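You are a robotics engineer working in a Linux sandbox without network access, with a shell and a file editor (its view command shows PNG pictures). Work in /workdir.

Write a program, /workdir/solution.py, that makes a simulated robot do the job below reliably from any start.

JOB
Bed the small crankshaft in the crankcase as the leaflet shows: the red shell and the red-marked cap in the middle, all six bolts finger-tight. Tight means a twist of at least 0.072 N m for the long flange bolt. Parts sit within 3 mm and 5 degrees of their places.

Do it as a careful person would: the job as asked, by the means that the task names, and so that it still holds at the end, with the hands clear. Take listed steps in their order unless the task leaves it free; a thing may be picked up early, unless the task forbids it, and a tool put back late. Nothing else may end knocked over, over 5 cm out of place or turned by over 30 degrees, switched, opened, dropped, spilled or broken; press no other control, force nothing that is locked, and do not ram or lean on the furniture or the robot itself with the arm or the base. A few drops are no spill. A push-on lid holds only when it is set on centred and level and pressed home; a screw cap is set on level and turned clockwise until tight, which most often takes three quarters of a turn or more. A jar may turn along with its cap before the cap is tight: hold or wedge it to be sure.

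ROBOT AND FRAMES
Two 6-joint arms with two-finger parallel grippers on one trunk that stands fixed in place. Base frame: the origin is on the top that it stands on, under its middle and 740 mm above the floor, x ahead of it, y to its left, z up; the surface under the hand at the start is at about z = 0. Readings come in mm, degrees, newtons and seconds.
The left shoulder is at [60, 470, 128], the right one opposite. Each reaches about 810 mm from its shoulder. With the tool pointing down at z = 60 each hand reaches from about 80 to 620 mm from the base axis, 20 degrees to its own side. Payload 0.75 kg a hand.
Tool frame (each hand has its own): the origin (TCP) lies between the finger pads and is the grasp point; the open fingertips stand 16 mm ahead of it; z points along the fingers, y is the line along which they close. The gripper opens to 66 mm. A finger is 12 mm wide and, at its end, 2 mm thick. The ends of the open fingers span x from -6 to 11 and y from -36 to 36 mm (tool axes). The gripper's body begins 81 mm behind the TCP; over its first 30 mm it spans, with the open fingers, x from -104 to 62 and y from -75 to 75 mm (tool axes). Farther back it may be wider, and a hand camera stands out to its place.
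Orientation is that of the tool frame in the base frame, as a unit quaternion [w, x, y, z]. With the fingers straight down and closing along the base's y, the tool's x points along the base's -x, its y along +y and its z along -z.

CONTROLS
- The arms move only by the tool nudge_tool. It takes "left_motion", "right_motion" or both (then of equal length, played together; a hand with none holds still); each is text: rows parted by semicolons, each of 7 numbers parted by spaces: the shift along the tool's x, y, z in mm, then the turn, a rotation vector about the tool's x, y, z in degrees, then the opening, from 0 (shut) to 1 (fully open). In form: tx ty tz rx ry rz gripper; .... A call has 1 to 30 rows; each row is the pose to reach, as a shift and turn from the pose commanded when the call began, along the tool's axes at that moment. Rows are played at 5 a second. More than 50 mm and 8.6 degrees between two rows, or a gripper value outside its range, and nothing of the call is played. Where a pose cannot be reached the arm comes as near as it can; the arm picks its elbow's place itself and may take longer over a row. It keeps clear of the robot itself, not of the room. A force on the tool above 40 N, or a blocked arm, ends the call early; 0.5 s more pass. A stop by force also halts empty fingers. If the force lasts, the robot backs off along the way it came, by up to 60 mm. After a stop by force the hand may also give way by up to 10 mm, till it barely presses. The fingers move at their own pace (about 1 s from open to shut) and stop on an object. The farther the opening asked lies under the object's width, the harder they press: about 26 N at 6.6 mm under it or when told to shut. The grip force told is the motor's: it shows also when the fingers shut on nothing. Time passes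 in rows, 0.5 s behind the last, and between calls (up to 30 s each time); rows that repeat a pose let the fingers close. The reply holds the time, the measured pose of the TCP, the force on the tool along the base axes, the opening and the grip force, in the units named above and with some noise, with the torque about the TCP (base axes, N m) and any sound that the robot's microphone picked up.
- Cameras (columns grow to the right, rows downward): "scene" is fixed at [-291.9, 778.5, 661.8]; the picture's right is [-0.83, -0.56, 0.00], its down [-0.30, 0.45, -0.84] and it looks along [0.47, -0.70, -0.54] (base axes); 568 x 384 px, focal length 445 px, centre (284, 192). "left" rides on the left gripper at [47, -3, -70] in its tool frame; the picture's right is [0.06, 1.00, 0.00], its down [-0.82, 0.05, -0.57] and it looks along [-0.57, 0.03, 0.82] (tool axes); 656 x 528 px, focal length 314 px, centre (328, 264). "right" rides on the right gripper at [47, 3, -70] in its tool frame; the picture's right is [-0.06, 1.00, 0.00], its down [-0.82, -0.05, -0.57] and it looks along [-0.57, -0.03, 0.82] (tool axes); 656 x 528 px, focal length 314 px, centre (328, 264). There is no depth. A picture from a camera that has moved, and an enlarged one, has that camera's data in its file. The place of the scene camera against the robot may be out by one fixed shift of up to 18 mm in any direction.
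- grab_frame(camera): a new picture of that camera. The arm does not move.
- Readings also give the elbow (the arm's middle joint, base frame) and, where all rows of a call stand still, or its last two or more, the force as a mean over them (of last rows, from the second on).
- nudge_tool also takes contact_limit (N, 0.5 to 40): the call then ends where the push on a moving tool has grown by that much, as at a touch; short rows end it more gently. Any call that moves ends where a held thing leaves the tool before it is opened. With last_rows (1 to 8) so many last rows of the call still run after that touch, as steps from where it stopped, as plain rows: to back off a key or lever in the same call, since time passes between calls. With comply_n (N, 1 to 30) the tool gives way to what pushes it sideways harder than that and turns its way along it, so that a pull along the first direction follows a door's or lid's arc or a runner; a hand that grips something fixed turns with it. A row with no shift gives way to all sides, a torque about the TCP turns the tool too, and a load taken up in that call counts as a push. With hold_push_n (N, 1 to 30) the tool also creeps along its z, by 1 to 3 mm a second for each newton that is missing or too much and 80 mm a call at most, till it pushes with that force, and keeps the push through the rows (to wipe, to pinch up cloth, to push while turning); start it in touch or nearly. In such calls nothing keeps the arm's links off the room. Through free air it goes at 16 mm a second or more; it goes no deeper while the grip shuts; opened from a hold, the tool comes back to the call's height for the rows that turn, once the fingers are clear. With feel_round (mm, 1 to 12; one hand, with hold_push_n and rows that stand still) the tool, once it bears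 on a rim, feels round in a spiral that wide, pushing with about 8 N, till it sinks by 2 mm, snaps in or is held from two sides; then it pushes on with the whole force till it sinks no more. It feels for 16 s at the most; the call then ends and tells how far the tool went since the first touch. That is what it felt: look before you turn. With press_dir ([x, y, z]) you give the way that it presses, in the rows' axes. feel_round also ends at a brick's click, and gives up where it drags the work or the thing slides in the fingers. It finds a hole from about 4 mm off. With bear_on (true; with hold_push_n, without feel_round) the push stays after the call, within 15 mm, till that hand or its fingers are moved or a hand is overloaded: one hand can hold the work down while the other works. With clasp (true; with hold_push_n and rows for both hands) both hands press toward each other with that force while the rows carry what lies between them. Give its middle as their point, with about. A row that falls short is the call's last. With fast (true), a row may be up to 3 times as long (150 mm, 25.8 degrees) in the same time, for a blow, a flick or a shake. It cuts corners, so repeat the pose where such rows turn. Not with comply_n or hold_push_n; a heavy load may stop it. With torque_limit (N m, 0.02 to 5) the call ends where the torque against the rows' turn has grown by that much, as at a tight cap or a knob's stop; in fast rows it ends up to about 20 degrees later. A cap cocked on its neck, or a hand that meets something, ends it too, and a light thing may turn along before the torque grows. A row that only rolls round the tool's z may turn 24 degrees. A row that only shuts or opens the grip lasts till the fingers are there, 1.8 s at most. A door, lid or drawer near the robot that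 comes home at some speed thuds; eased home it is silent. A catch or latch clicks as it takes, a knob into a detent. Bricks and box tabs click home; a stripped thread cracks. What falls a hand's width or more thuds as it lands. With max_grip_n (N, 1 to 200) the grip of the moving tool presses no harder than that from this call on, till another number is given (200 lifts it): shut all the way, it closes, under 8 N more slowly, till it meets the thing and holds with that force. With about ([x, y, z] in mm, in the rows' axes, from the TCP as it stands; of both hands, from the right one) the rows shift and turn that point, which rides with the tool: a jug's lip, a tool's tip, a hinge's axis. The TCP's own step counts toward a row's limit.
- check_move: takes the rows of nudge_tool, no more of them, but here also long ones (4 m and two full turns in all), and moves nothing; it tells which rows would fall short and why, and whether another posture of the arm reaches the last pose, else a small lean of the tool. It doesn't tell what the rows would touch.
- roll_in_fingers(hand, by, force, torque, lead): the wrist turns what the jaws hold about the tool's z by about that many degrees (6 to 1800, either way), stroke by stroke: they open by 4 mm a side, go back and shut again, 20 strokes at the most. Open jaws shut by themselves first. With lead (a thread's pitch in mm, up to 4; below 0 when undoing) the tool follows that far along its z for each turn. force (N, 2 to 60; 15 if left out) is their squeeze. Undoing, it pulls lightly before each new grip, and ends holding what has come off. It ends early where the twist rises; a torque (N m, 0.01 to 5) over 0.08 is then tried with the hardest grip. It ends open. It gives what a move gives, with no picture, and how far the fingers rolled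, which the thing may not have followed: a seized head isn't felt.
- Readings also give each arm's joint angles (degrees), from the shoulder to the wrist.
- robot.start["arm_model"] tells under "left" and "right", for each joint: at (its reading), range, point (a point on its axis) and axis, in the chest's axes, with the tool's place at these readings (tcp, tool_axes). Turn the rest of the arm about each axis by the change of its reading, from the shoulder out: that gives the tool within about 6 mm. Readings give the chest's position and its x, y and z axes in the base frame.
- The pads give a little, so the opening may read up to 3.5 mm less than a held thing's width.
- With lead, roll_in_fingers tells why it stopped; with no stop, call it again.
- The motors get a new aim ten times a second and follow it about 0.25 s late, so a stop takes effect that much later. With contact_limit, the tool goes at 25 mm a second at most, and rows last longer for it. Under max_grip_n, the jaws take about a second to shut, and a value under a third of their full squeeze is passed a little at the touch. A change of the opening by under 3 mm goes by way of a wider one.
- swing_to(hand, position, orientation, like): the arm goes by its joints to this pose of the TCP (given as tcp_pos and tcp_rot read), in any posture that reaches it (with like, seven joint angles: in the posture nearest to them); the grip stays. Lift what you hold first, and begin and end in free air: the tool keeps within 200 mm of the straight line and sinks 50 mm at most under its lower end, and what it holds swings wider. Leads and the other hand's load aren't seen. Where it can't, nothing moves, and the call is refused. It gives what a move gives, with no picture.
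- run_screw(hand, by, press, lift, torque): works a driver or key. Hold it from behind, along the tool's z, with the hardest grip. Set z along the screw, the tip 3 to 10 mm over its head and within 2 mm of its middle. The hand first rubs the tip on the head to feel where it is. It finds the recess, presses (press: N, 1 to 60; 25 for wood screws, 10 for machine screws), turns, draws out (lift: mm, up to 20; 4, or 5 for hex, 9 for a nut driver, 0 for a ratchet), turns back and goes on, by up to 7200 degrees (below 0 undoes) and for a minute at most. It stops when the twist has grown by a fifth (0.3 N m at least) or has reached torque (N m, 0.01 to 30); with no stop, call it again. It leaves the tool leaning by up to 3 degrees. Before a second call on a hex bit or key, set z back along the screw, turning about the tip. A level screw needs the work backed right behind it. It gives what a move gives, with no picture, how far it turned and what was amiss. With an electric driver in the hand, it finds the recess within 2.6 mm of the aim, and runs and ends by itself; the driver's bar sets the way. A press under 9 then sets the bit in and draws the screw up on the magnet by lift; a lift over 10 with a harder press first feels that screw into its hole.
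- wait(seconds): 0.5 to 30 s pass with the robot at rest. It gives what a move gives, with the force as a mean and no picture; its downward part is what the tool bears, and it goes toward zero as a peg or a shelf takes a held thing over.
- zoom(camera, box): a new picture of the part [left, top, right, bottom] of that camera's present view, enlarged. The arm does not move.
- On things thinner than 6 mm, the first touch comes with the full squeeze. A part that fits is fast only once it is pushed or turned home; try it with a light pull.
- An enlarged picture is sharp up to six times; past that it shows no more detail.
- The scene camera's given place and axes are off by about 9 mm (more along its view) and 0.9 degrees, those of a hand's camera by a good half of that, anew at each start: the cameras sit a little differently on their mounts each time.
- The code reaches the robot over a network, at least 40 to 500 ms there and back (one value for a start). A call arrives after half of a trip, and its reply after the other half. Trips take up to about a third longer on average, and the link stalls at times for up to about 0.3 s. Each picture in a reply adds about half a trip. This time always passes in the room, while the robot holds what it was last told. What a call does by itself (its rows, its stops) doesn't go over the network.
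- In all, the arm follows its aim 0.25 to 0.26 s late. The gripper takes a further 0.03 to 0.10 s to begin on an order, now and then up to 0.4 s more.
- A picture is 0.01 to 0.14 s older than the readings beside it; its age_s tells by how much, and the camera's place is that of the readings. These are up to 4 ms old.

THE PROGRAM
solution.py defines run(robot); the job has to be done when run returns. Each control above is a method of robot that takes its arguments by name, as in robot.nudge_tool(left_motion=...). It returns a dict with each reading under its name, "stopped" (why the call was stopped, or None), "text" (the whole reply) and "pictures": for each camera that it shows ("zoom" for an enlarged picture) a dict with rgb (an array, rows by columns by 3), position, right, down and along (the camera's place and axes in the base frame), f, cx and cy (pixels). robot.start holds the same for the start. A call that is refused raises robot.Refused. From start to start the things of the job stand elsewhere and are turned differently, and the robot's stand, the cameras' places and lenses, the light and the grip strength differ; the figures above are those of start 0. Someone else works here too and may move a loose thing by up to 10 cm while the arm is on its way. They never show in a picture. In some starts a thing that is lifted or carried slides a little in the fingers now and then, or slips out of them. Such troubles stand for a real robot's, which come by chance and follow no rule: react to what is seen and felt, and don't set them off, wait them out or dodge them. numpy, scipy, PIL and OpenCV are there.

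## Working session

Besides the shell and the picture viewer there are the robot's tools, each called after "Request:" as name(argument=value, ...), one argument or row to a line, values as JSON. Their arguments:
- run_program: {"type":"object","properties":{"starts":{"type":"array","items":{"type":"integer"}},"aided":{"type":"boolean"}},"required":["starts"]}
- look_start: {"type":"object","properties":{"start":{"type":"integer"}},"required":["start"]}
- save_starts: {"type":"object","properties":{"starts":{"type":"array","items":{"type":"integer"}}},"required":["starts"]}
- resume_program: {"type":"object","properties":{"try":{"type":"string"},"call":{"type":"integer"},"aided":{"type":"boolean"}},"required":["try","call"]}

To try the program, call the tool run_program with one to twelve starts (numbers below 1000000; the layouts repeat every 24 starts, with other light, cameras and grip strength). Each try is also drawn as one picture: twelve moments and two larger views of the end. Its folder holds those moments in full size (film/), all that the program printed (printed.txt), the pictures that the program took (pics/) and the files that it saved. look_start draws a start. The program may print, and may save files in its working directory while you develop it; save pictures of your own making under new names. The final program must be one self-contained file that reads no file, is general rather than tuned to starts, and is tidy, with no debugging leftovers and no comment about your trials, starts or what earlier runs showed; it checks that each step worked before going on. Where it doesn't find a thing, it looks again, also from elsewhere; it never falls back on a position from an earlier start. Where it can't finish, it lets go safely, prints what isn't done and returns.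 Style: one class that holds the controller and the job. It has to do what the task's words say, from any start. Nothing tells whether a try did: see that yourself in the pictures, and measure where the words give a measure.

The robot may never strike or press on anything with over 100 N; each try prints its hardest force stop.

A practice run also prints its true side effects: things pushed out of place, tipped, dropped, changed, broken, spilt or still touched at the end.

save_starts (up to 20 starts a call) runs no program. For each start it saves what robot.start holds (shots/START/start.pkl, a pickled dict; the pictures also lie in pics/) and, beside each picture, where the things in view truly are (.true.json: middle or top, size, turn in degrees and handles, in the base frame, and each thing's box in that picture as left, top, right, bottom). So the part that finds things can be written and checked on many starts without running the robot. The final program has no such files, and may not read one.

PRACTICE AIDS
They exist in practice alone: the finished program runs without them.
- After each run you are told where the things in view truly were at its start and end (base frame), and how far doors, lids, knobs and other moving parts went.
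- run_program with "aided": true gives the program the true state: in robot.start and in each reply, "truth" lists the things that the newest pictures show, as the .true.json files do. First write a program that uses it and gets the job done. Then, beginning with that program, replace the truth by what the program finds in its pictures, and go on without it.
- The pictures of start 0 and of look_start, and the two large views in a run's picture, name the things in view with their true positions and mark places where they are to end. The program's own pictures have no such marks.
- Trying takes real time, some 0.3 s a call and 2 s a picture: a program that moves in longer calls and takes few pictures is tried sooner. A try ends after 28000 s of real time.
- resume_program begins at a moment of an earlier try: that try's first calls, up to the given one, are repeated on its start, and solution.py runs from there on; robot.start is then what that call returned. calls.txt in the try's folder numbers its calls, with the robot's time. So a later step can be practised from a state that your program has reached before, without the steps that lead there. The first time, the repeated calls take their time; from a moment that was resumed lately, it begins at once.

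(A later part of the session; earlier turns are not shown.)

```bash
cd /workdir && cat src/p3_models.py src/p4_search.py tools/core.py tools/dev.py tools/armfit.py solution.py
```

```text
# ---------------------------------------------------------------- the parts
# All frames have y along the crankshaft and z up. The crankcase's origin is the middle of the
# middle bearing, on the parting plane; the flywheel end is -y and the label lies at -x.

SADDLES = (-66.0, 0.0, 66.0)
BOLT_X = 26.5
CASE_HOLES = np.array([(x, y, 0) for y in SADDLES for x in (-BOLT_X, BOLT_X)]
                      + [(x, y, 0) for y in (-66, -33, 0, 33, 66) for x in (-54.5, 54.5)], float)


def crankcase_shape():
    edges = [arc(hole, 4.0 if index < 6 else 2.5, cue=DARK) for index, hole in enumerate(CASE_HOLES)]
    solids = []
    for y in SADDLES:
        half = 9 if y else 11
        edges += [arc((0, y + side * half, 0), 17, X, -Z, (5, 175), step=2.5) for side in (-1, 1)]
        for s in (-1, 1):
            solids += [box((s * 36.3, s * 50.2), (y - half, y + half), (-1, 5)),
                       box((s * 17, s * 44), (y - half, y + half), (-30, 0))]
            edges += [line((s * 18, y + side * half, 0), (s * 35, y + side * half, 0), step=2) for side in (-1, 1)]
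    for s in (-1, 1):
        solids.append(box((s * 44, s * 59), (-75, 75), (-6, 0)))
        edges.append(line((s * 59, -70, 0), (s * 59, 70, 0), step=3))
        edges += [line((s * 44, side * 13, 0), (s * 44, side * 55, 0), step=2.5) for side in (-1, 1)]
    return shape(edges, solids)


def finger_shape(gap):
    """Both fingers in the tool frame: the outline that the hand's camera sees."""
    edges, solids = [], []
    for s, y, thick in ((-1, gap / 2 - 0.07, 1.76), (1, gap / 2 - 0.07, 1.53)):
        def corner(near, outer, back):
            return (8.4 + 0.2 * back if near else -1.5 - 0.36 * back,
                    s * (y + thick + 0.445 * back if outer else y + 0.1 * back), 16 - back)
        edges += [line(corner(1, 0, 0), corner(0, 0, 0), -s * Y, cue=DARK, step=0.7),
                  line(corner(1, 0, 0), corner(1, 1, 0), Z, cue=DARK, step=0.4),
                  line(corner(1, 1, 1), corner(1, 1, 30), s * Y, cue=DARK, step=1),
                  line(corner(0, 0, 1), corner(0, 0, 35), -s * Y, cue=DARK, step=1)]
        solids += [solid([corner(near, outer, back) for near in (0, 1) for outer in (0, 1) for back in (0, 85)]),
                   box((0, 22), (s * (y + 8), s * (y + 60)), (-65, -32))]
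    return {**shape(edges), "hiders": {"solids": solids, "margin": -0.8}}


CASE = crankcase_shape()


# ---------------------------------------------------------------- finding things in a picture

def plan_view(picture, camera, height, centre, half, scale):
    """The picture laid onto a level plane: colours, what it covers, and x and y of its pixels."""
    steps = np.arange(-half, half, 1 / scale)
    xs, ys = np.meshgrid(centre[0] + steps, centre[1] + steps)
    seen = apply(inv(camera), np.dstack([xs, ys, np.full_like(xs, height)]))
    pixels = project(picture, seen)
    smooth = cv2.GaussianBlur(picture["rgb"].astype(np.float32), (0, 0), 0.6)
    colours = cv2.remap(smooth, pixels.astype(np.float32), None, cv2.INTER_LINEAR, borderMode=cv2.BORDER_REPLICATE)
    return colours, in_frame(picture, pixels, 1) & (seen[..., 2] > 20), xs, ys


def dark_spots(picture, camera, height, centre, half, radius, least=0.22):
    """Round dark spots of about this radius on a level plane: rows of x, y, z and contrast."""
    scale = 6 / radius
    colours, covered, xs, ys = plan_view(picture, camera, height, centre, half, scale)
    light = colours.max(2)
    inner, near = cv2.GaussianBlur(light, (0, 0), 2.2), cv2.GaussianBlur(light, (0, 0), 1.0)
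    ring = np.sort([np.roll(near, (round(8.6 * np.sin(a)), round(8.6 * np.cos(a))), (0, 1))
                    for a in np.arange(12) * np.pi / 6], axis=0)
    contrast = np.where(covered, (ring[1] + ring[5] - 2 * inner) / (ring[1] + ring[5] + 16), 0)
    contrast = cv2.GaussianBlur(np.where(ring[1] > 1.15 * inner, contrast, 0).astype(np.float32), (0, 0), 1.2)
    peaks = (contrast == ndimage.maximum_filter(contrast, 11)) & (contrast > least)
    spots = np.c_[xs[peaks], ys[peaks], np.full(peaks.sum(), height), contrast[peaks]]
    return spots[np.argsort(-spots[:, 3])]


def fit_points(picture, points, pixels, place, spread, tolerances):
    """Draws model points onto the nearest of the pixels; gives the pose and how many matched."""
    prior, stiff, close = place.copy(), np.diag(1 / np.array(spread, float) ** 2), []
    for tolerance in tolerances:
        seen = apply(place, points)
        gaps = (pixels[None] - project(picture, seen)[:, None]) * seen[:, 2, None, None] / picture["f"]
        nearest = np.linalg.norm(gaps, axis=2).argmin(1)
        gaps = gaps[np.arange(len(points)), nearest]
        close = np.linalg.norm(gaps, axis=1) < tolerance
        if close.sum() < 2:
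            break
        jacobian = np.vstack([edge_jacobian(picture, points[close], place, np.tile(axis, (close.sum(), 1)), seen[close])
                              * seen[close, 2:] / picture["f"] for axis in np.eye(2)])
        place = place @ twist(np.linalg.solve(jacobian.T @ jacobian + stiff, jacobian.T @ gaps[close].T.ravel()
                                              - stiff @ untwist(inv(prior) @ place)))
    return place, int(np.sum(close))


def find_crankcase(picture, camera, others):
    """The crankcase's pose in the camera's frame, from its holes; either end may come first."""
    large = dark_spots(picture, camera, 70, (150, 0), 190, 4.0)[:16]
    small = dark_spots(picture, camera, 70, (150, 0), 190, 2.5, 0.15)[:40]
    pixels = project(picture, apply(inv(camera), np.vstack([large, small])[:, :3]))
    trials = []
    for a, b in itertools.combinations(large[:, :3], 2):
        size = np.linalg.norm(a - b) / (2 * BOLT_X)
        if 0.75 < size < 1.3:
            for y in SADDLES:
                place = inv(camera) @ pose((a + b) / 2, rot(Z * heading(b - a)))
                place[:3, 3] /= size
                trials.append(fit_points(picture, CASE_HOLES, pixels, place @ shift(y=-y),
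                                         (20, 20, 20, 4, 4, 5), (7, 7, 5, 4, 3, 2, 1.5)))
    fits = [fit_model([picture], CASE, place, (5, 5, 8, 3, 3, 3), 2.0, others)
            for place, count in sorted(trials, key=lambda trial: -trial[1])[:4] if count >= 6]
    fits = [fit for fit in fits if fit[1] > 0.6 and fit[2] > 200]
    return max(fits, key=lambda fit: fit[1] * fit[2]) if fits else None
import glob,json
for _f in sorted(glob.glob('/workdir/src/p[1-4]_*.py')): exec(compile(open(_f).read(),_f,'exec'))
def load(p):
    c=json.load(open(p[:-4]+'.json')); c={k:np.array(v) if isinstance(v,list) else v for k,v in c.items()}
    c['rgb']=cv2.imread(p)[:,:,::-1].copy(); return c
def camT(c):
    u,_,v=np.linalg.svd(np.stack([c['right'],c['down'],c['along']],1)); return pose(c['position'],u@v)
def overlay(c,items,others=(),scale=1):
    im=cv2.resize(c['rgb'][:,:,::-1],None,fx=scale,fy=scale,interpolation=cv2.INTER_CUBIC).copy()
    for m,M in items:
        e=visible_edges(c,m,M,others)
        if not len(e): continue
        sc=c['f']/np.median(apply(M,e[:,:3])[:,2])
        off,w,n,s=match_edges(c,e,M,max(2,.5*sc))
        for p,o,ww in zip(project(c,s),off,w):
            cv2.circle(im,tuple((((p+.5)*scale-.5)*16).astype(int)),int(16*1.1),(0,255,0) if ww>0 and abs(o)<.3*sc+.4 else (255,0,255),-1,cv2.LINE_AA,4)
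    return im
from mont import mont
def dims(builder,par,free,views,reach=(1.5,1,.7,.5,.4),others=None,spread=[20]*6):
    """fit dimensions: views = [(pic,place)]; builder(**par) must keep the number of samples (uses nearest-sample mapping otherwise)"""
    par=dict(par); Ms=[v[1] for v in views]
    for r in reach:
      for it in range(2):
        m=builder(**par); Js=[];os_=[];ws=[]
        for k,(c,_) in enumerate(views):
            M=Ms[k]; e=visible_edges(c,m,M,others[k] if others else ()); sc=c['f']/np.median(apply(M,e[:,:3])[:,2])
            off,w,n,s=match_edges(c,e,M,max(2,r*sc)); J=np.zeros((len(e),len(free)+6*len(views)))
            J[:,len(free)+6*k:][:,:6]=edge_jacobian(c,e,M,n,s)
            for i,f in enumerate(free):
                e2=visible_edges(c,builder(**{**par,f:par[f]+.002}),M)
                from scipy.spatial import cKDTree
                d,j=cKDTree(e2[:,:3]).query(e[:,:3])
                J[:,i]=np.where(d<.02,((project(c,apply(M,e2[j,:3]))-project(c,s))*n).sum(1)/.002,0)
            Js.append(J/sc);os_.append(off/sc);ws.append(w)
        J=np.vstack(Js);o=np.concatenate(os_);w=np.concatenate(ws);x=np.zeros(J.shape[1])
        for _ in range(5):
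            W=w/(1+((o-J@x)/(.4*r))**2)**2
            x=np.linalg.solve(J.T@(J*W[:,None])+np.eye(len(x))*1e-3+np.diag([.05]*len(free)+[0]*6*len(views)),J.T@(W*o))
        for i,f in enumerate(free): par[f]+=x[i]
        Ms=[M@twist(x[len(free)+6*k:][:6]) for k,M in enumerate(Ms)]
    print({k:round(float(par[k]),2) for k in free},'inl',np.mean((abs(o-J@x)<.2)&(w>0)).round(2))
    return par,Ms
import numpy as np, pickle, time
from scipy.spatial.transform import Rotation as Rot
def quat(q): return Rot.from_quat([q[1],q[2],q[3],q[0]]).as_matrix()
def rv(v): return Rot.from_rotvec(np.radians(v)).as_matrix()
def logr(R): return np.degrees(Rot.from_matrix(R).as_rotvec())
DOWN=np.diag([-1.,1,-1])
def down(yaw,pitch=0): return rv([0,0,yaw])@DOWN@rv([0,pitch,0])
class Dev:
    def __init__(s,robot):
        s.robot=robot; s.r=robot.start; s.grip={'left':1.,'right':1.}; s.log=[]; s.n=0
        s.cmd={h:s.pose(h) for h in s.grip}
    def pose(s,h): return np.array(s.r[h+'_tcp_pos']),quat(s.r[h+'_tcp_rot'])
    def call(s,name,**k):
        r=getattr(s.robot,name)(**k); s.n+=1
        if 'left_tcp_pos' in r: s.r=r
        s.log.append((name,k,{a:b for a,b in r.items() if a!='pictures'},{h:(c[0].copy(),c[1].copy()) for h,c in s.cmd.items()}))
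        return r
    def save(s): pickle.dump(s.log,open('log.pkl','wb'))
    def send(s,h,p,R,grip=None,step=30,turn=7,hold=0,**k):
        if grip is not None: s.grip[h]=grip
        p0,R0=s.cmd[h]; d=R0.T@(p-p0); w=logr(R0.T@R)
        n=int(max(1,np.ceil(np.linalg.norm(d)/step),np.ceil(np.linalg.norm(w)/turn)))
        if n+hold>30:
            s.send(h,p0+R0@d/2,R0@rv(w/2),step=step,turn=turn,**k); return s.send(h,p,R,step=step,turn=turn,hold=hold,**k)
        rows=[np.r_[d*min(i,n)/n,w*min(i,n)/n,s.grip[h]] for i in range(1,n+1+hold)]
        s.cmd[h]=(np.array(p,float),R)
        r=s.call('nudge_tool',**{h+'_motion':'; '.join(' '.join('%.3f'%x for x in row) for row in rows)},**k)
        if r['stopped']: print('STOP',r['stopped'])
        return r
    def err(s,h,p,R):
        q,Q=s.pose(h); return p-q,logr(R@Q.T)
    def go(s,h,p,R,it=0,verbose=True,**k):
        p=np.array(p,float); s.send(h,p,R,**k)
        for i in range(it+1):
            e,w=s.err(h,p,R)
            if verbose: print(s.n,h,'t=%.1f'%s.r['t'],p.round(1),'err',e.round(1),w.round(2),'F',s.r[h+'_ft_force'],'q',s.r[h+'_joint angles'])
            if i<it: s.send(h,s.cmd[h][0]+e,rv(w)@s.cmd[h][1])
    def grab(s,h):
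        r=s.call('grab_frame',camera=h); print(s.n,'grab',h); return r['pictures'][h]
    def zoom(s,h,box):
        r=s.call('zoom',camera=h,box=[int(x) for x in box]); print(s.n,'zoom',h,box); return r['pictures']['zoom']
    def zoom_at(s,h,c,P,half):
        q=(np.array(P)-c['position'])@np.stack([c['right'],c['down'],c['along']],1); u,v=q[:2]/q[2]*c['f']+[c['cx'],c['cy']]
        H,W=c['rgb'].shape[:2]; a=half*c['f']/q[2]; b=a*H/W
        u=np.clip(u,a,W-a); v=np.clip(v,b,H-b)
        return s.zoom(h,[u-a,v-b,u+a,v+b])
    def view(s,h,P,az,elev,dist,half,off=35,grab=True,it=0):
        R=down(az,-(90-elev-off)); P=np.array(P,float)
        d=np.array([np.cos(np.radians(az))*np.cos(np.radians(elev)),np.sin(np.radians(az))*np.cos(np.radians(elev)),-np.sin(np.radians(elev))])
        p=P-d*dist-R@[47,0,-70]
        q,Q=s.cmd[h]
        s.go(h,[q[0],q[1],max(q[2],160)],Q,verbose=False)
        s.go(h,[p[0],p[1],max(p[2],160)],R,verbose=False)
        s.go(h,p,R,it=it); c=s.grab(h); s.zoom_at(h,c,P,half); return c
import sys,pickle; sys.path.insert(0,'/workdir/tools')
from core import *
from scipy.optimize import least_squares
np.set_printoptions(suppress=True,linewidth=200,precision=2)
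SH={'left':np.array([60,470,128.]),'right':np.array([60,-470,128.])}
LINK=[(0,0,0),(0,0,0),(59.5,0,300),(0,0,300),(0,0,0),(0,0,0)];AX=[Z,Y,Y,Z,Y,Z]
def frames(h,q):
    M=pose(SH[h]);F=[]
    for l,a,x in zip(LINK,AX,q): M=M@pose(l,rot(a*x));F.append(M)
    return F
def fk(h,q): return frames(h,q)[-1]@shift(z=200)
def ik(h,T):
    w=T[:3,3]-200*T[:3,2]-SH[h]; q1=heading(w); r=np.hypot(w[0],w[1]); D=np.hypot(r,w[2]); a=np.hypot(59.5,300); off=np.degrees(np.arctan2(59.5,300))
    bend=np.degrees(np.arccos(np.clip((D*D-a*a-300**2)/(2*a*300),-1,1)))
    q2=np.degrees(np.arctan2(r,w[2])-np.arctan2(300*np.sin(np.radians(bend)),a+300*np.cos(np.radians(bend))))-off; q3=bend+off
    R=(rot(Z*q1)@rot(Y*(q2+q3))).T@T[:3,:3]
    return np.r_[q1,q2,q3,Rotation.from_matrix(R).as_euler('ZYZ',degrees=True)]
def grav(h,q):
    F=frames(h,q); ms=[(1,.8,(20,0,200)),(2,.75,(0,0,170)),(4,.3,(0,0,30)),(5,.6,(-5,0,100))]
    return np.array([sum(np.cross(apply(F[k],c)-F[j][:3,3],-Z*9.81e-3*m)@(F[j][:3,:3]@AX[j]) for k,m,c in ms if k>=j) for j in range(6)])
if __name__=='__main__':
  V=pickle.load(open(sys.argv[1]+'/views.pkl','rb'))
  V=[v for v in V if v['share']>.8]
  for v in V: v['q']=ik(v['h'],v['read']); v['g']=grav(v['h'],v['q']); v['qc']=ik(v['h'],pose(v['cmd'][0],v['cmd'][1]))
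  print(V[0]['q'],V[0]['rd']['left_joint angles'],V[0]['g'])
  def model(name):
    def res(x):
        C=pose(x[:3],rot(Z*x[3]));out=[]
        for v in V:
            p=x[4:34] if v['h']=='left' else x[34:]
            dq=p[:6]+(p[12:18]*v['g'] if 'flex' in name else 0)+(p[18:24]*np.sign(v['g']) if 'lash' in name else 0)
            Tt=fk(v['h'],v['q']+dq)
            if 'base' in name: Tt=pose(SH[v['h']])@twist(p[24:30])@pose(-SH[v['h']])@Tt
            M=v['T']@twist(p[6:12])@inv(Tt)@C
            out.append(untwist(inv(v['M'])@M)*[1,1,1,2,2,2])
        return np.r_[np.concatenate(out),x[4:]*np.tile([.05]*6+[.2,.2,.2,1,1,1]+[.1]*6+[.1]*6+[.05,.05,.05,.2,.2,.2],2)]
    r=least_squares(res,np.r_[160,20,72,0,np.zeros(60)]);e=r.fun[:-60].reshape(-1,6)/[1,1,1,2,2,2]
    print(name,r.x[:4]);hl=np.array([v['h']=='left' for v in V])
    for m,p in((hl,r.x[4:34]),(~hl,r.x[34:])): print('  rms',e[m].std(0),'off',p[:6],'eye',p[6:12],'flex',p[12:18],'lash',p[18:24],'base',p[24:])
    return r.x,e
  for n in('off','flex','flex lash','flex base'): x,e=model(n)
  C=pose(x[:3],rot(Z*x[3]))
  for v in V[:30]:
    print(v['h'][0],v['q'].round(0),ik(v['h'],C@inv(v['M'])@v['T'])-v['q'],(v['qc']-v['q']).round(1))
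import sys; sys.path.insert(0,'/workdir/tools')
from dev import *
import armfit as A
def run(robot):
    d=Dev(robot); rng=np.random.default_rng(1)
    d.go('left',[200,300,250],down(-45),verbose=False); d.go('right',[200,-300,250],down(45),verbose=False)
    def play(h,qs):
        T0=A.pose(*d.cmd[h]); rows=[np.r_[A.untwist(A.inv(T0)@A.fk(h,q)),1] for q in qs]; T=A.fk(h,qs[-1]); d.cmd[h]=(T[:3,3],T[:3,:3])
        d.call('nudge_tool',**{h+'_motion':'; '.join(' '.join('%.3f'%x for x in row) for row in rows)})
    def meas(h): return A.ik(h,A.pose(*d.pose(h)))
    sg=np.array([1,1,-1,1,1,1])
    for h,yaw,P in(('left',0,[150,0,130.]),('left',0,[50,220,120.]),('right',0,[150,0,130.])):
        R=down(yaw); P=np.array(P)
        d.go(h,P+[0,0,60],R,verbose=False)
        x,y,z,w=Rot.from_matrix(R).as_quat(); t=d.r['t']
        r=d.call('swing_to',hand=h,position=list(P),orientation=[w,x,y,z]); d.cmd[h]=(P,R); print('swing',d.r['t']-t,d.pose(h)[0])
        q0=A.ik(h,A.pose(P,R)); lag=[]
        for s in(1,-1,1,-1):
            play(h,[q0+s*sg*1.,q0+s*sg*2.,q0+s*sg*1.,q0,q0]); lag.append(meas(h)-q0)
        lag=np.array(lag); band=(lag[0]+lag[2]-lag[1]-lag[3])/4*sg; bias=lag.mean(0); print(h,'band',band,'bias',bias,'rep',lag[0]-lag[2])
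        C=A.fk(h,q0+bias)
        for amp,n,rep in((0,1,1),(1,8,1),(1.5,10,1),(2.2,12,1),(3,16,1),(1.5,6,2),(2,8,2)):
            E=[];t=d.r['t']
            for k in range(4):
                play(h,[q0+rng.choice([-1.3,1.3],6)]*2+[q0]+[q0+(-1)**i*sg*np.maximum(band,.1)*amp*(1-.7*i/n) for i in range(n) for _ in range(rep)]+[q0])
                E.append(A.untwist(A.inv(C)@A.pose(*d.pose(h))))
            E=np.array(E); print(amp,n,rep,'dt %.1f'%((d.r['t']-t)/4),'mean',E.mean(0),'sd',E.std(0))
        d.go(h,P+[0,0,80],R,verbose=False)
        d.go(h,[200,300 if h=='left' else -300,250],down(0),verbose=False)
    d.save()
```

```bash
cd /workdir && cat tools/fitcrank.py tools/fitparts.py tools/fitfingers.py tools/mont.py; ls runs; ls runs/005_start5/pics | head -80
```

```text
import sys; sys.path.insert(0,'/workdir/tools')
from core import *
from scipy.optimize import least_squares
import inspect
def pnp(c,M,ob,o=(0,0)):
    P=np.array([x[0] for x in ob],float);uv=np.array([x[1:] for x in ob],float)-o
    M=inv(camT(c))@M
    r=least_squares(lambda x:np.r_[(project(c,apply(M@twist(x),P))-uv).ravel(),x[3:]*.5],np.zeros(6)); return M@twist(r.x)
def defaults(f): return {k:v.default for k,v in inspect.signature(f).parameters.items()}
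D7='runs/006_start7/pics/%03d_zoom.png';D5='runs/005_start5/pics/%03d_zoom.png'
def crank(rj=15,rp=12,e=15,y1=12,y2=20,y3=46,y4=54,y5=78,yf=85,rf=21,yn=104,rn=11,rw=31,rq=16,top=26.3,ch=1,hx=36,hy=85,hz=-36,key0=86,key1=100):
    E=[];S=[];Rr=[]
    cx=np.sqrt(rw**2-top**2); a0=np.degrees(np.arctan2(top,cx))
    # tangent from corner to pin circle
    d=np.hypot(cx+e,top); ta=np.degrees(np.arctan2(top,-(cx+e))-np.arccos(rq/d))
    for s in(-1,1):
        U=-s*X
        prof=[rw*(-np.cos(t)*U+np.sin(t)*Z) for t in np.radians(np.linspace(-a0,a0,9))]+[e*U+rq*(np.cos(t)*U+np.sin(t)*Z) for t in np.radians(np.linspace(-ta,ta,9))]
        for ya,yb in((y1,y2),(y3,y4)):
            S.append(solid([p+s*y*Y for p in prof for y in(ya+.5,yb-.5)]))
            for y,o in((ya,-s*Y),(yb,s*Y)):
                for yy,dr in((s*y*Y,ch),(s*y*Y-o*ch,0)):
                    E.append(arc(yy,rw-dr,-U,Z,(-a0+2,a0-2)))
                    E.append(arc(yy+e*U,rq-dr,U,Z,(-ta,ta)))
                    nn=np.cos(np.radians(ta))*U+np.sin(np.radians(ta))*Z
                    E.append(line(yy-cx*U+top*Z-dr*nn,yy+e*U+(rq-dr)*nn))
            E.append(line(-cx*U+top*Z+s*(ya+1)*Y,-cx*U+top*Z+s*(yb-1)*Y))
        for a,b,r in((e*U+s*y2*Y,e*U+s*y3*Y,rp),(s*y4*Y,s*y5*Y,rj)):
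            Rr.append((a,b,r,ANY));S.append(rod(a,b,r))
            E+= [arc(a,r,X,Z),arc(b,r,X,Z)]
    for a,b,r in((-y1*Y,y1*Y,rj),(-y5*Y,-yf*Y,rf),(y5*Y,yn*Y,rn)):
        Rr.append((a,b,r,ANY));S.append(rod(a,b,r,24)); E+= [arc(a,r,X,Z),arc(b,r,X,Z)]
    for s in(-1,1):
        E.append(line((s*hx,-hy+5,hz),(s*hx,hy-5,hz),step=3));E.append(line((-hx+5,s*hy,hz),(hx-5,s*hy,hz),step=3))
    return shape(E,S,Rr)
if __name__=='__main__':
    W5=pose((277,227,42),rot((0,0,2)));W7=pose((230,341,42),rot((0,0,25)))
    A=lambda y:(16.4*np.sign(y),y,26.3)
    V=[(D5%10,W5,(0,0),[(A(-50),160,232),(A(-16),281,238),(A(16),380,322),(A(50),485,325),((-33.5,-83.5,-36),110,124),((-33.5,83.5,-36),572,143)]),
       (D5%14,W5,(656,0),[(A(-50),810,192),(A(-16),930,203),(A(16),1033,312),(A(50),1146,316),((-33.5,-83.5,-36),768,172),((33.5,83.5,-36),1188,364)]),
       (D7%8,W7,(0,0),[(A(-50),170,206),(A(-16),295,222),(A(16),395,272),(A(50),498,285),((-15,-33,0),248,180),((-15,33,0),485,160),((0,-82,0),78,130)][:4]+[((0,-82,0),78,130),((0,0,0),358,170)]),
       (D7%14,W7,(656,0),[((0,104,0),1057,72),(A(53),1103,420),(A(19),1072,512),((33.5,83.5,-36),1232,52),((-33.5,83.5,-36),865,8)]),
       (D7%20,W7,(1312,0),[(A(-50),1342,80),(A(-16),1485,98),(A(16),1602,248),(A(50),1718,260),((-33.5,83.5,-36),1807,55),((33.5,83.5,-36),1762,270)])]
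    views=[]
    for f,W,o,ob in V:
        c=load(f);M=pnp(c,W,ob,o);M,sh,cnt,_=fit_model([c],crank(),M,[10]*6,reach=2);print(sh,cnt);views.append((c,M))
    par=defaults(crank);par,Ms=dims(crank,par,[k for k in par if k not in('hy','key0','key1','ch')],views,reach=(1.5,1,.7,.5))
    mont([overlay(c,[(crank(**par),M)]) for (c,_),M in zip(views,Ms)],'view/m1.png',3)
import sys; sys.path.insert(0,'/workdir/tools')
from fitcrank import *
def shells(ri=15,ro=17,wr=11,wc=9,hx=26,hy=72,hz=-24,cw=6,cx=20,cz=-6,rl=15.3):
    E=[];S=[]
    for y,w in((-52,wr),(0,wc),(52,wc)):
        for s in(-1,1):
            E.append(arc((0,y+s*w,0),ri,X,-Z,(3,177),facing=-s*Y,outward=s*Y,cue=WARM))
            E.append(arc((0,y+s*w,0),rl,X,-Z,(3,177),facing=s*Y,cue=WARM))
            E.append(arc((0,y+s*w,0),ro,X,-Z,(3,177),facing=s*Y))
            E.append(line((s*ri,y-w+1,0),(s*ri,y+w-1,0),s*X,cue=WARM))
            E.append(line((s*ro,y-w+1,0),(s*ro,y+w-1,0)))
            E.append(line((s*cx,y-cw+1,cz),(s*cx,y+cw-1,cz)))
            for t in(-1,1): E.append(line((s*cx,y+t*cw,cz),(s*cx,y+t*cw,hz)))
        for a in np.radians(np.arange(0,180,20)):
            S.append(solid([(r*np.cos(b),y+t*w,-r*np.sin(b)) for r in(ri+.2,ro) for b in(a-.05,a+.4) for t in(-1,1)]))
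    for s in(-1,1):
        E.append(line((s*hx,-hy+5,hz),(s*hx,hy-5,hz),step=2));E.append(line((-hx+5,s*hy,hz),(hx-5,s*hy,hz),step=2))
    return shape(E,S)
def cap(w=10.5,L=36,H=28,b=19,rh=4.5,rc=5.1,ch=.6,w2=9.5,H2=28.3,e=7,h1=24.5,R=19.7,r=15,rs=17,mx=6,my=7.5):
    E=[];S=[]
    for s in(-1,1):
        S.append(box((s*b,s*L),(-w,w),(0,H-.2)))
        E.append(arc((s*26.5,0,H),rc,cue=DARK))
        E.append(line((s*(L-ch),-w+2,H),(s*(L-ch),w-2,H),s*X,cue=BRIGHT));E.append(line((s*(b+ch),-w+2,H),(s*(b+ch),w-2,H),-s*X,cue=BRIGHT))
        E.append(line((s*L,-w+2,H-ch),(s*L,w-2,H-ch)));E.append(line((s*L,-w+2,0),(s*L,w-2,0)))
        for t in(-1,1):
            E.append(line((s*(b+2),t*(w-ch),H),(s*(L-2),t*(w-ch),H),t*Y,cue=BRIGHT))
            E.append(line((s*(b+2),t*w,H-ch),(s*(L-2),t*w,H-ch)))
            E.append(line((s*(b+2),t*w,0),(s*(L-2),t*w,0)))
            E.append(line((s*(b-1),t*w2,h1+(H2-h1)/(b-e)),(s*e,t*w2,H2)))
        E.append(line((-e,s*w2,H2),(e,s*w2,H2)))
        for rr in(R,r,rs):E.append(arc((0,s*w,0),rr,X,Z,(10,170),facing=s*Y))
        if w>9.5:
            E.append(line((s*mx,-4,H2+.1),(s*mx,4,H2+.1),s*X,cue=WARM));E.append(line((-3,s*my,H2+.1),(3,s*my,H2+.1),s*Y,cue=WARM))
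    S.append(solid([(x,t*w2,z) for t in(-1,1) for x,z in((-b,0),(b,0),(b,h1),(-b,h1),(e,H2),(-e,H2))]))
    return shape(E,S)
def bolts(af=6.5,rf=8.5,H=54.5,hf=44.5,h0=42.5,ch=1,hx=42,hy=66,hz=30,rs=4,rh=4.6,a=0):
    E=[];S=[];Rr=[]
    for x in(-23,23):
        for y in(-46,0,46):
            o=np.array([x,y,0.]);k=np.radians(a+np.arange(7)*60);C=np.c_[np.cos(k),np.sin(k),0*k]/np.cos(np.pi/6)
            for i in range(6):
                E.append(line(o+C[i]*(af-ch)+H*Z,o+C[i+1]*(af-ch)+H*Z,step=1));E.append(line(o+C[i]*af+(H-ch)*Z,o+C[i+1]*af+(H-ch)*Z,step=1))
                E.append(line(o+C[i]*af+hf*Z,o+C[i]*af+(H-ch)*Z,step=1));E.append(line(o+C[i]*af+hf*Z,o+C[i+1]*af+hf*Z,step=1))
            S.append(solid([o+c*af+z*Z for c in C[:6] for z in(hf,H-.5)]));S.append(rod(o+h0*Z,o+hf*Z,rf,24));S.append(rod(o+hz*Z,o+h0*Z,rs))
            E+=[arc(o+hf*Z,rf),arc(o+h0*Z,rf),arc(o+hz*Z,rh)];Rr.append((o+hz*Z,o+h0*Z,rs,DARK))
    for s in(-1,1):
        E.append(line((s*hx,-hy+5,hz),(s*hx,hy-5,hz),step=2));E.append(line((-hx+5,s*hy,hz),(hx-5,s*hy,hz),step=2))
    return shape(E,S,Rr)
def do(fn,V,fixed,start={}):
    views=[];par={**defaults(fn),**start}
    for f,W,o,ob in V:
        c=load(f);M=pnp(c,W,ob,o);M,sh,cnt,_=fit_model([c],fn(**par),M,[10]*6,reach=1.5);print(round(sh,2),cnt,end='; ');views.append((c,M))
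    par,Ms=dims(fn,par,[k for k in par if k not in fixed],views,reach=(1.2,.8,.6,.4))
    return [overlay(c,[(fn(**par),M)]) for (c,_),M in zip(views,Ms)]
if __name__=='__main__':
  W5=pose((26,198,30),rot((0,0,6)));W7=pose((27,260,30),rot((0,0,7)))
  ims=do(shells,[(D5%23,W5,(0,528),[((-15,-63,0),142,756),((-15,-41,0),222,753),((15,-63,0),165,871),((15,-41,0),238,869),((-15,-9,0),342,750),((15,9,0),402,862),((-15,61,0),607,740),((15,43,0),524,858)]),
   (D5%29,W5,(656,528),[((-15,9,0),975,733),((15,9,0),1153,743),((-15,-9,0),974,815),((15,-9,0),1141,822),((-15,-41,0),969,941),((15,-63,0),1113,1020),((-15,-63,0),968,1012)]),
   (D7%32,W7,(656,528),[((-15,-63,0),749,626),((-15,-41,0),860,636),((15,-63,0),777,729),((15,-41,0),870,736),((-15,-9,0),1025,654),((-15,9,0),1116,661),((15,-9,0),1013,750),((15,9,0),1089,757),((15,43,0),1238,772)])],())
  W=pose((242,-173,0),rot((0,0,142)))
  ims+=do(cap,[(D7%62,W,(0,0),[((-26.5,0,28),113,330),((26.5,0,28),481,311),((-35.7,10.3,0),46,134),((35.7,10.3,0),534,104),((-35.5,-10,28),68,359),((35.5,-10,28),536,336)]),
   (D7%68,W,(656,0),[((-26.5,0,28),731,241),((26.5,0,28),1125,210),((35.5,10,28),1198,116),((35.5,-10,28),1192,296),((-19.5,10,28),772,150),((-35.5,-10,28),686,331)]),
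   (D7%74,pose((242,-173,0),rot((0,0,-38))),(1312,0),[((-26.5,0,28),1605,183),((26.5,0,28),1632,446),((-35.5,10,28),1688,119),((-35.5,-10,28),1514,128),((35.5,10,28),1701,479),((35.5,-10,28),1572,484),((-35.7,-10.3,0),1528,8)])],())
  ims+=do(bolts,[(D5%60,pose((17,-258,0),rot((0,0,-25))),(656,528),[((23,-46,54.5),886,626),((-23,-46,54.5),1165,611),((23,0,54.5),908,879),((-23,0,54.5),1144,868),((23,46,30),924,998),((-23,46,30),1106,990)]),
   (D7%86,pose((21,-245,0),rot((0,0,-15))),(656,528),[((23,-46,30),843,592),((-23,-46,30),1154,627),((23,-46,54.5),839,743),((-23,-46,54.5),1170,773),((-23,0,30),1058,772),((-23,46,30),996,866),((23,46,54.5),787,960),((-23,46,54.5),1000,968)]),
   (D7%92,pose((21,-245,0),rot((0,0,-15))),(1312,528),[((23,0,54.5),1486,774),((-23,0,54.5),1698,758),((23,46,54.5),1519,979),((-23,46,54.5),1706,969),((40.5,64.5,30),1482,1017),((-40.5,64.5,30),1763,999)])],('H',))
  mont(ims,'view/m1.png',3,.9)
exec(open('/tmp/e.py').read().split('# corner clicks')[0])
MOUNT={'left':mount['left'].copy(),'right':mount['right'].copy()}
d0=pickle.load(open('shots/0/start.pkl','rb'))
acc={h:[] for h in MOUNT}
S=[]
for s in range(24):
    d=pickle.load(open(f'shots/{s}/start.pkl','rb'))
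    for h in MOUNT:
        c=d['pictures'][h]; m=inv(pose(d[h+'_tcp_pos'],quat(d[h+'_tcp_rot'])))@camT(c); acc[h].append(untwist(m)); S.append((s,h,c,d[h+'_finger_gap']))
for h in acc: print(h,np.mean(acc[h],0).round(2),np.std(acc[h],0).round(2)); MOUNT[h]=twist(np.mean(acc[h],0))
def fg(gap,p):
    E=[]
    for s,(xa,xb,dy,t,ox,oy,ix,iy) in zip((-1,1),(p[:8],p[8:])):
        y=gap/2+dy
        def ln(a,b,o,n):
            a=np.array(a);b=np.array(b);k=(np.arange(n)[:,None]+.5)/n; return samples(a+k*(b-a),unit(b-a),o,(0,0,0),DARK)
        E.append(ln((xa-.7,s*y,16),(xb+.7,s*y,16),-s*Y,12))
        E.append(ln((xa,s*(y+.3),16),(xa,s*(y+t-.3),16),Z,3))
        E.append(ln((xa+ox,s*(y+t+oy),15),(xa+ox*30,s*(y+t+oy*30),16-30),s*Y,30))
        E.append(ln((xb-ix,s*(y+iy),15),(xb-ix*35,s*(y+iy*35),16-35),-s*Y,30))
    return np.vstack(E)
p=np.array([4.7,-5,0,1.5,.25,.35,.25,0]*2)
sets=[[(pics[i],gaps[i][1]) for i in(0,1,2)],[(pics[i],gaps[i][1]) for i in(4,5,6)]]+[[(c,66.)] for s,h,c,g in S]
hs=['left','right']+[h for s,h,c,g in S]
# coarse start by grid
Ms=[]
for st,h in zip(sets,hs):
    best=None
    for dx,dy in itertools.product((-6,-3,0,3,6),(-6,-3,0,3,6)):
        g=shift(dx,dy,0); c,gap=st[0]
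        e=fg(gap,p); M=inv(MOUNT[h])@g; px,n,sn=edge_geometry(c,e,M); sc=c['f']/100
        v=np.minimum(edge_strength(c,px,n,e[:,12],int(2*sc)).max(1),1.5).mean()
        if best is None or v>best[0]: best=(v,M)
    Ms.append(best[1])
for r in(3,3,2,2,1.5,1,1,.7,.5,.5,.4):
    Js=[];os_=[];ws=[];n_=16+6*len(sets)
    for k,st in enumerate(sets):
        for c,gap in st:
            e=fg(gap,p);M=Ms[k];sc=c['f']/90;off,w,n,s=match_edges(c,e,M,max(2,r*sc));w=w*in_frame(c,project(c,s),6)
            J=np.zeros((len(e),n_));J[:,16+6*k:][:,:6]=edge_jacobian(c,e,M,n,s)
            for i in range(16):
                q=p.copy();q[i]+=1e-3;J[:,i]=((project(c,apply(M,fg(gap,q)[:,:3]))-project(c,s))*n).sum(1)/1e-3
            Js.append(J/sc);os_.append(off/sc);ws.append(w*(5 if k<2 else 1))
    J=np.vstack(Js);o=np.concatenate(os_);w=np.concatenate(ws);x=np.zeros(n_)
    pr=np.r_[np.zeros(16),np.concatenate([untwist(MOUNT[h]@M) for h,M in zip(hs,Ms)])]
    P=np.diag([1e-2]*16+[1/9,1/9,1/9,1/.1,1/.1,1/.1]*len(sets))
    for _ in range(4):
        W=w/(1+((o-J@x)/(.4*r))**2)**2/.15**2
        x=np.linalg.solve(J.T@(J*W[:,None])+P,J.T@(W*o)-P@pr)
    p+=x[:16];Ms=[M@twist(x[16+6*k:][:6]) for k,M in enumerate(Ms)]
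print(p.reshape(2,8).round(3),np.mean(abs(o-J@x)<.15))
Z_=np.array([untwist(MOUNT[h]@M) for h,M in zip(hs,Ms)]);print(Z_[:2].round(2),Z_[16:18].round(2),Z_[2:].mean(0).round(2),Z_[2:].std(0).round(2),abs(Z_).max(0).round(1),sep='\n')
mont([overlay(c,[(shape([fg(g,p)]),Ms[k])]) for k in(0,1) for c,g in sets[k]],'view/m1.png',3,.8)
import sys,cv2,numpy as np
def mont(files,out,cols=3,scale=1.0):
    ims=[cv2.imread(f) if isinstance(f,str) else f for f in files]
    ims=[cv2.resize(i,None,fx=scale,fy=scale,interpolation=cv2.INTER_AREA if scale<1 else cv2.INTER_CUBIC) for i in ims]
    h=max(i.shape[0] for i in ims); w=max(i.shape[1] for i in ims)
    rows=(len(ims)+cols-1)//cols
    M=np.zeros((rows*h,cols*w,3),np.uint8)
    for k,i in enumerate(ims):
        M[k//cols*h:k//cols*h+i.shape[0],k%cols*w:k%cols*w+i.shape[1]]=i
    cv2.imwrite(out,M)
if __name__=='__main__':
    mont(sys.argv[4:],sys.argv[1],int(sys.argv[2]),float(sys.argv[3]))
002_start1
004_start5
005_start5
006_start7
007_start7
008_start7
009_start2
009_start7
000_left.json
000_left.png
000_right.json
000_right.png
000_scene.json
000_scene.png
009_left.json
009_left.png
010_zoom.json
010_zoom.png
013_left.json
013_left.png
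014_zoom.json
014_zoom.png
016_left.json
016_left.png
017_zoom.json
017_zoom.png
022_left.json
022_left.png
023_zoom.json
023_zoom.png
028_left.json
028_left.png
029_zoom.json
029_zoom.png
035_left.json
035_left.png
036_zoom.json
036_zoom.png
037_zoom.json
037_zoom.png
042_left.json
042_left.png
043_zoom.json
043_zoom.png
044_zoom.json
044_zoom.png
052_right.json
052_right.png
053_zoom.json
053_zoom.png
059_right.json
059_right.png
060_zoom.json
060_zoom.png
065_right.json
065_right.png
066_zoom.json
066_zoom.png
```

View /workdir/start0/pics/000_scene.png

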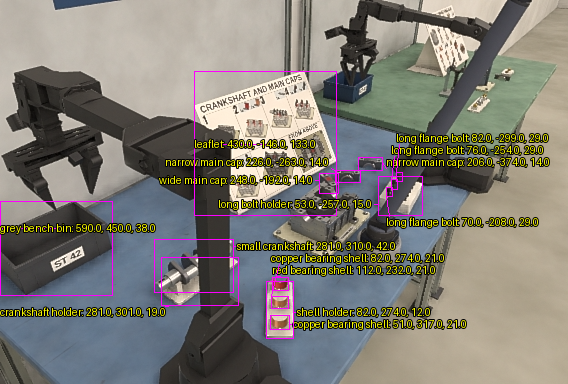

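```bash
cd /workdir && ls runs/006_start7/pics | grep png | tr '\n' ' '; python3 tools/mont.py view/a.png 3 0.8 runs/005_start5/pics/{009_left,010_zoom,022_left,023_zoom,035_left,036_zoom,052_right,059_right,060_zoom}.png
```

```text
000_left.png 000_right.png 000_scene.png 007_left.png 008_zoom.png 013_left.png 014_zoom.png 019_left.png 020_zoom.png 025_left.png 026_zoom.png 031_left.png 032_zoom.png 037_left.png 038_zoom.png 042_left.png 043_zoom.png 048_left.png 049_zoom.png 054_left.png 055_zoom.png 061_right.png 062_zoom.png 067_right.png 068_zoom.png 073_right.png 074_zoom.png 079_right.png 080_zoom.png 085_right.png 086_zoom.png 091_right.png 092_zoom.png 096_right.png 097_zoom.png 102_right.png 103_zoom.png 107_right.png 109_right.png 111_right.png 
```

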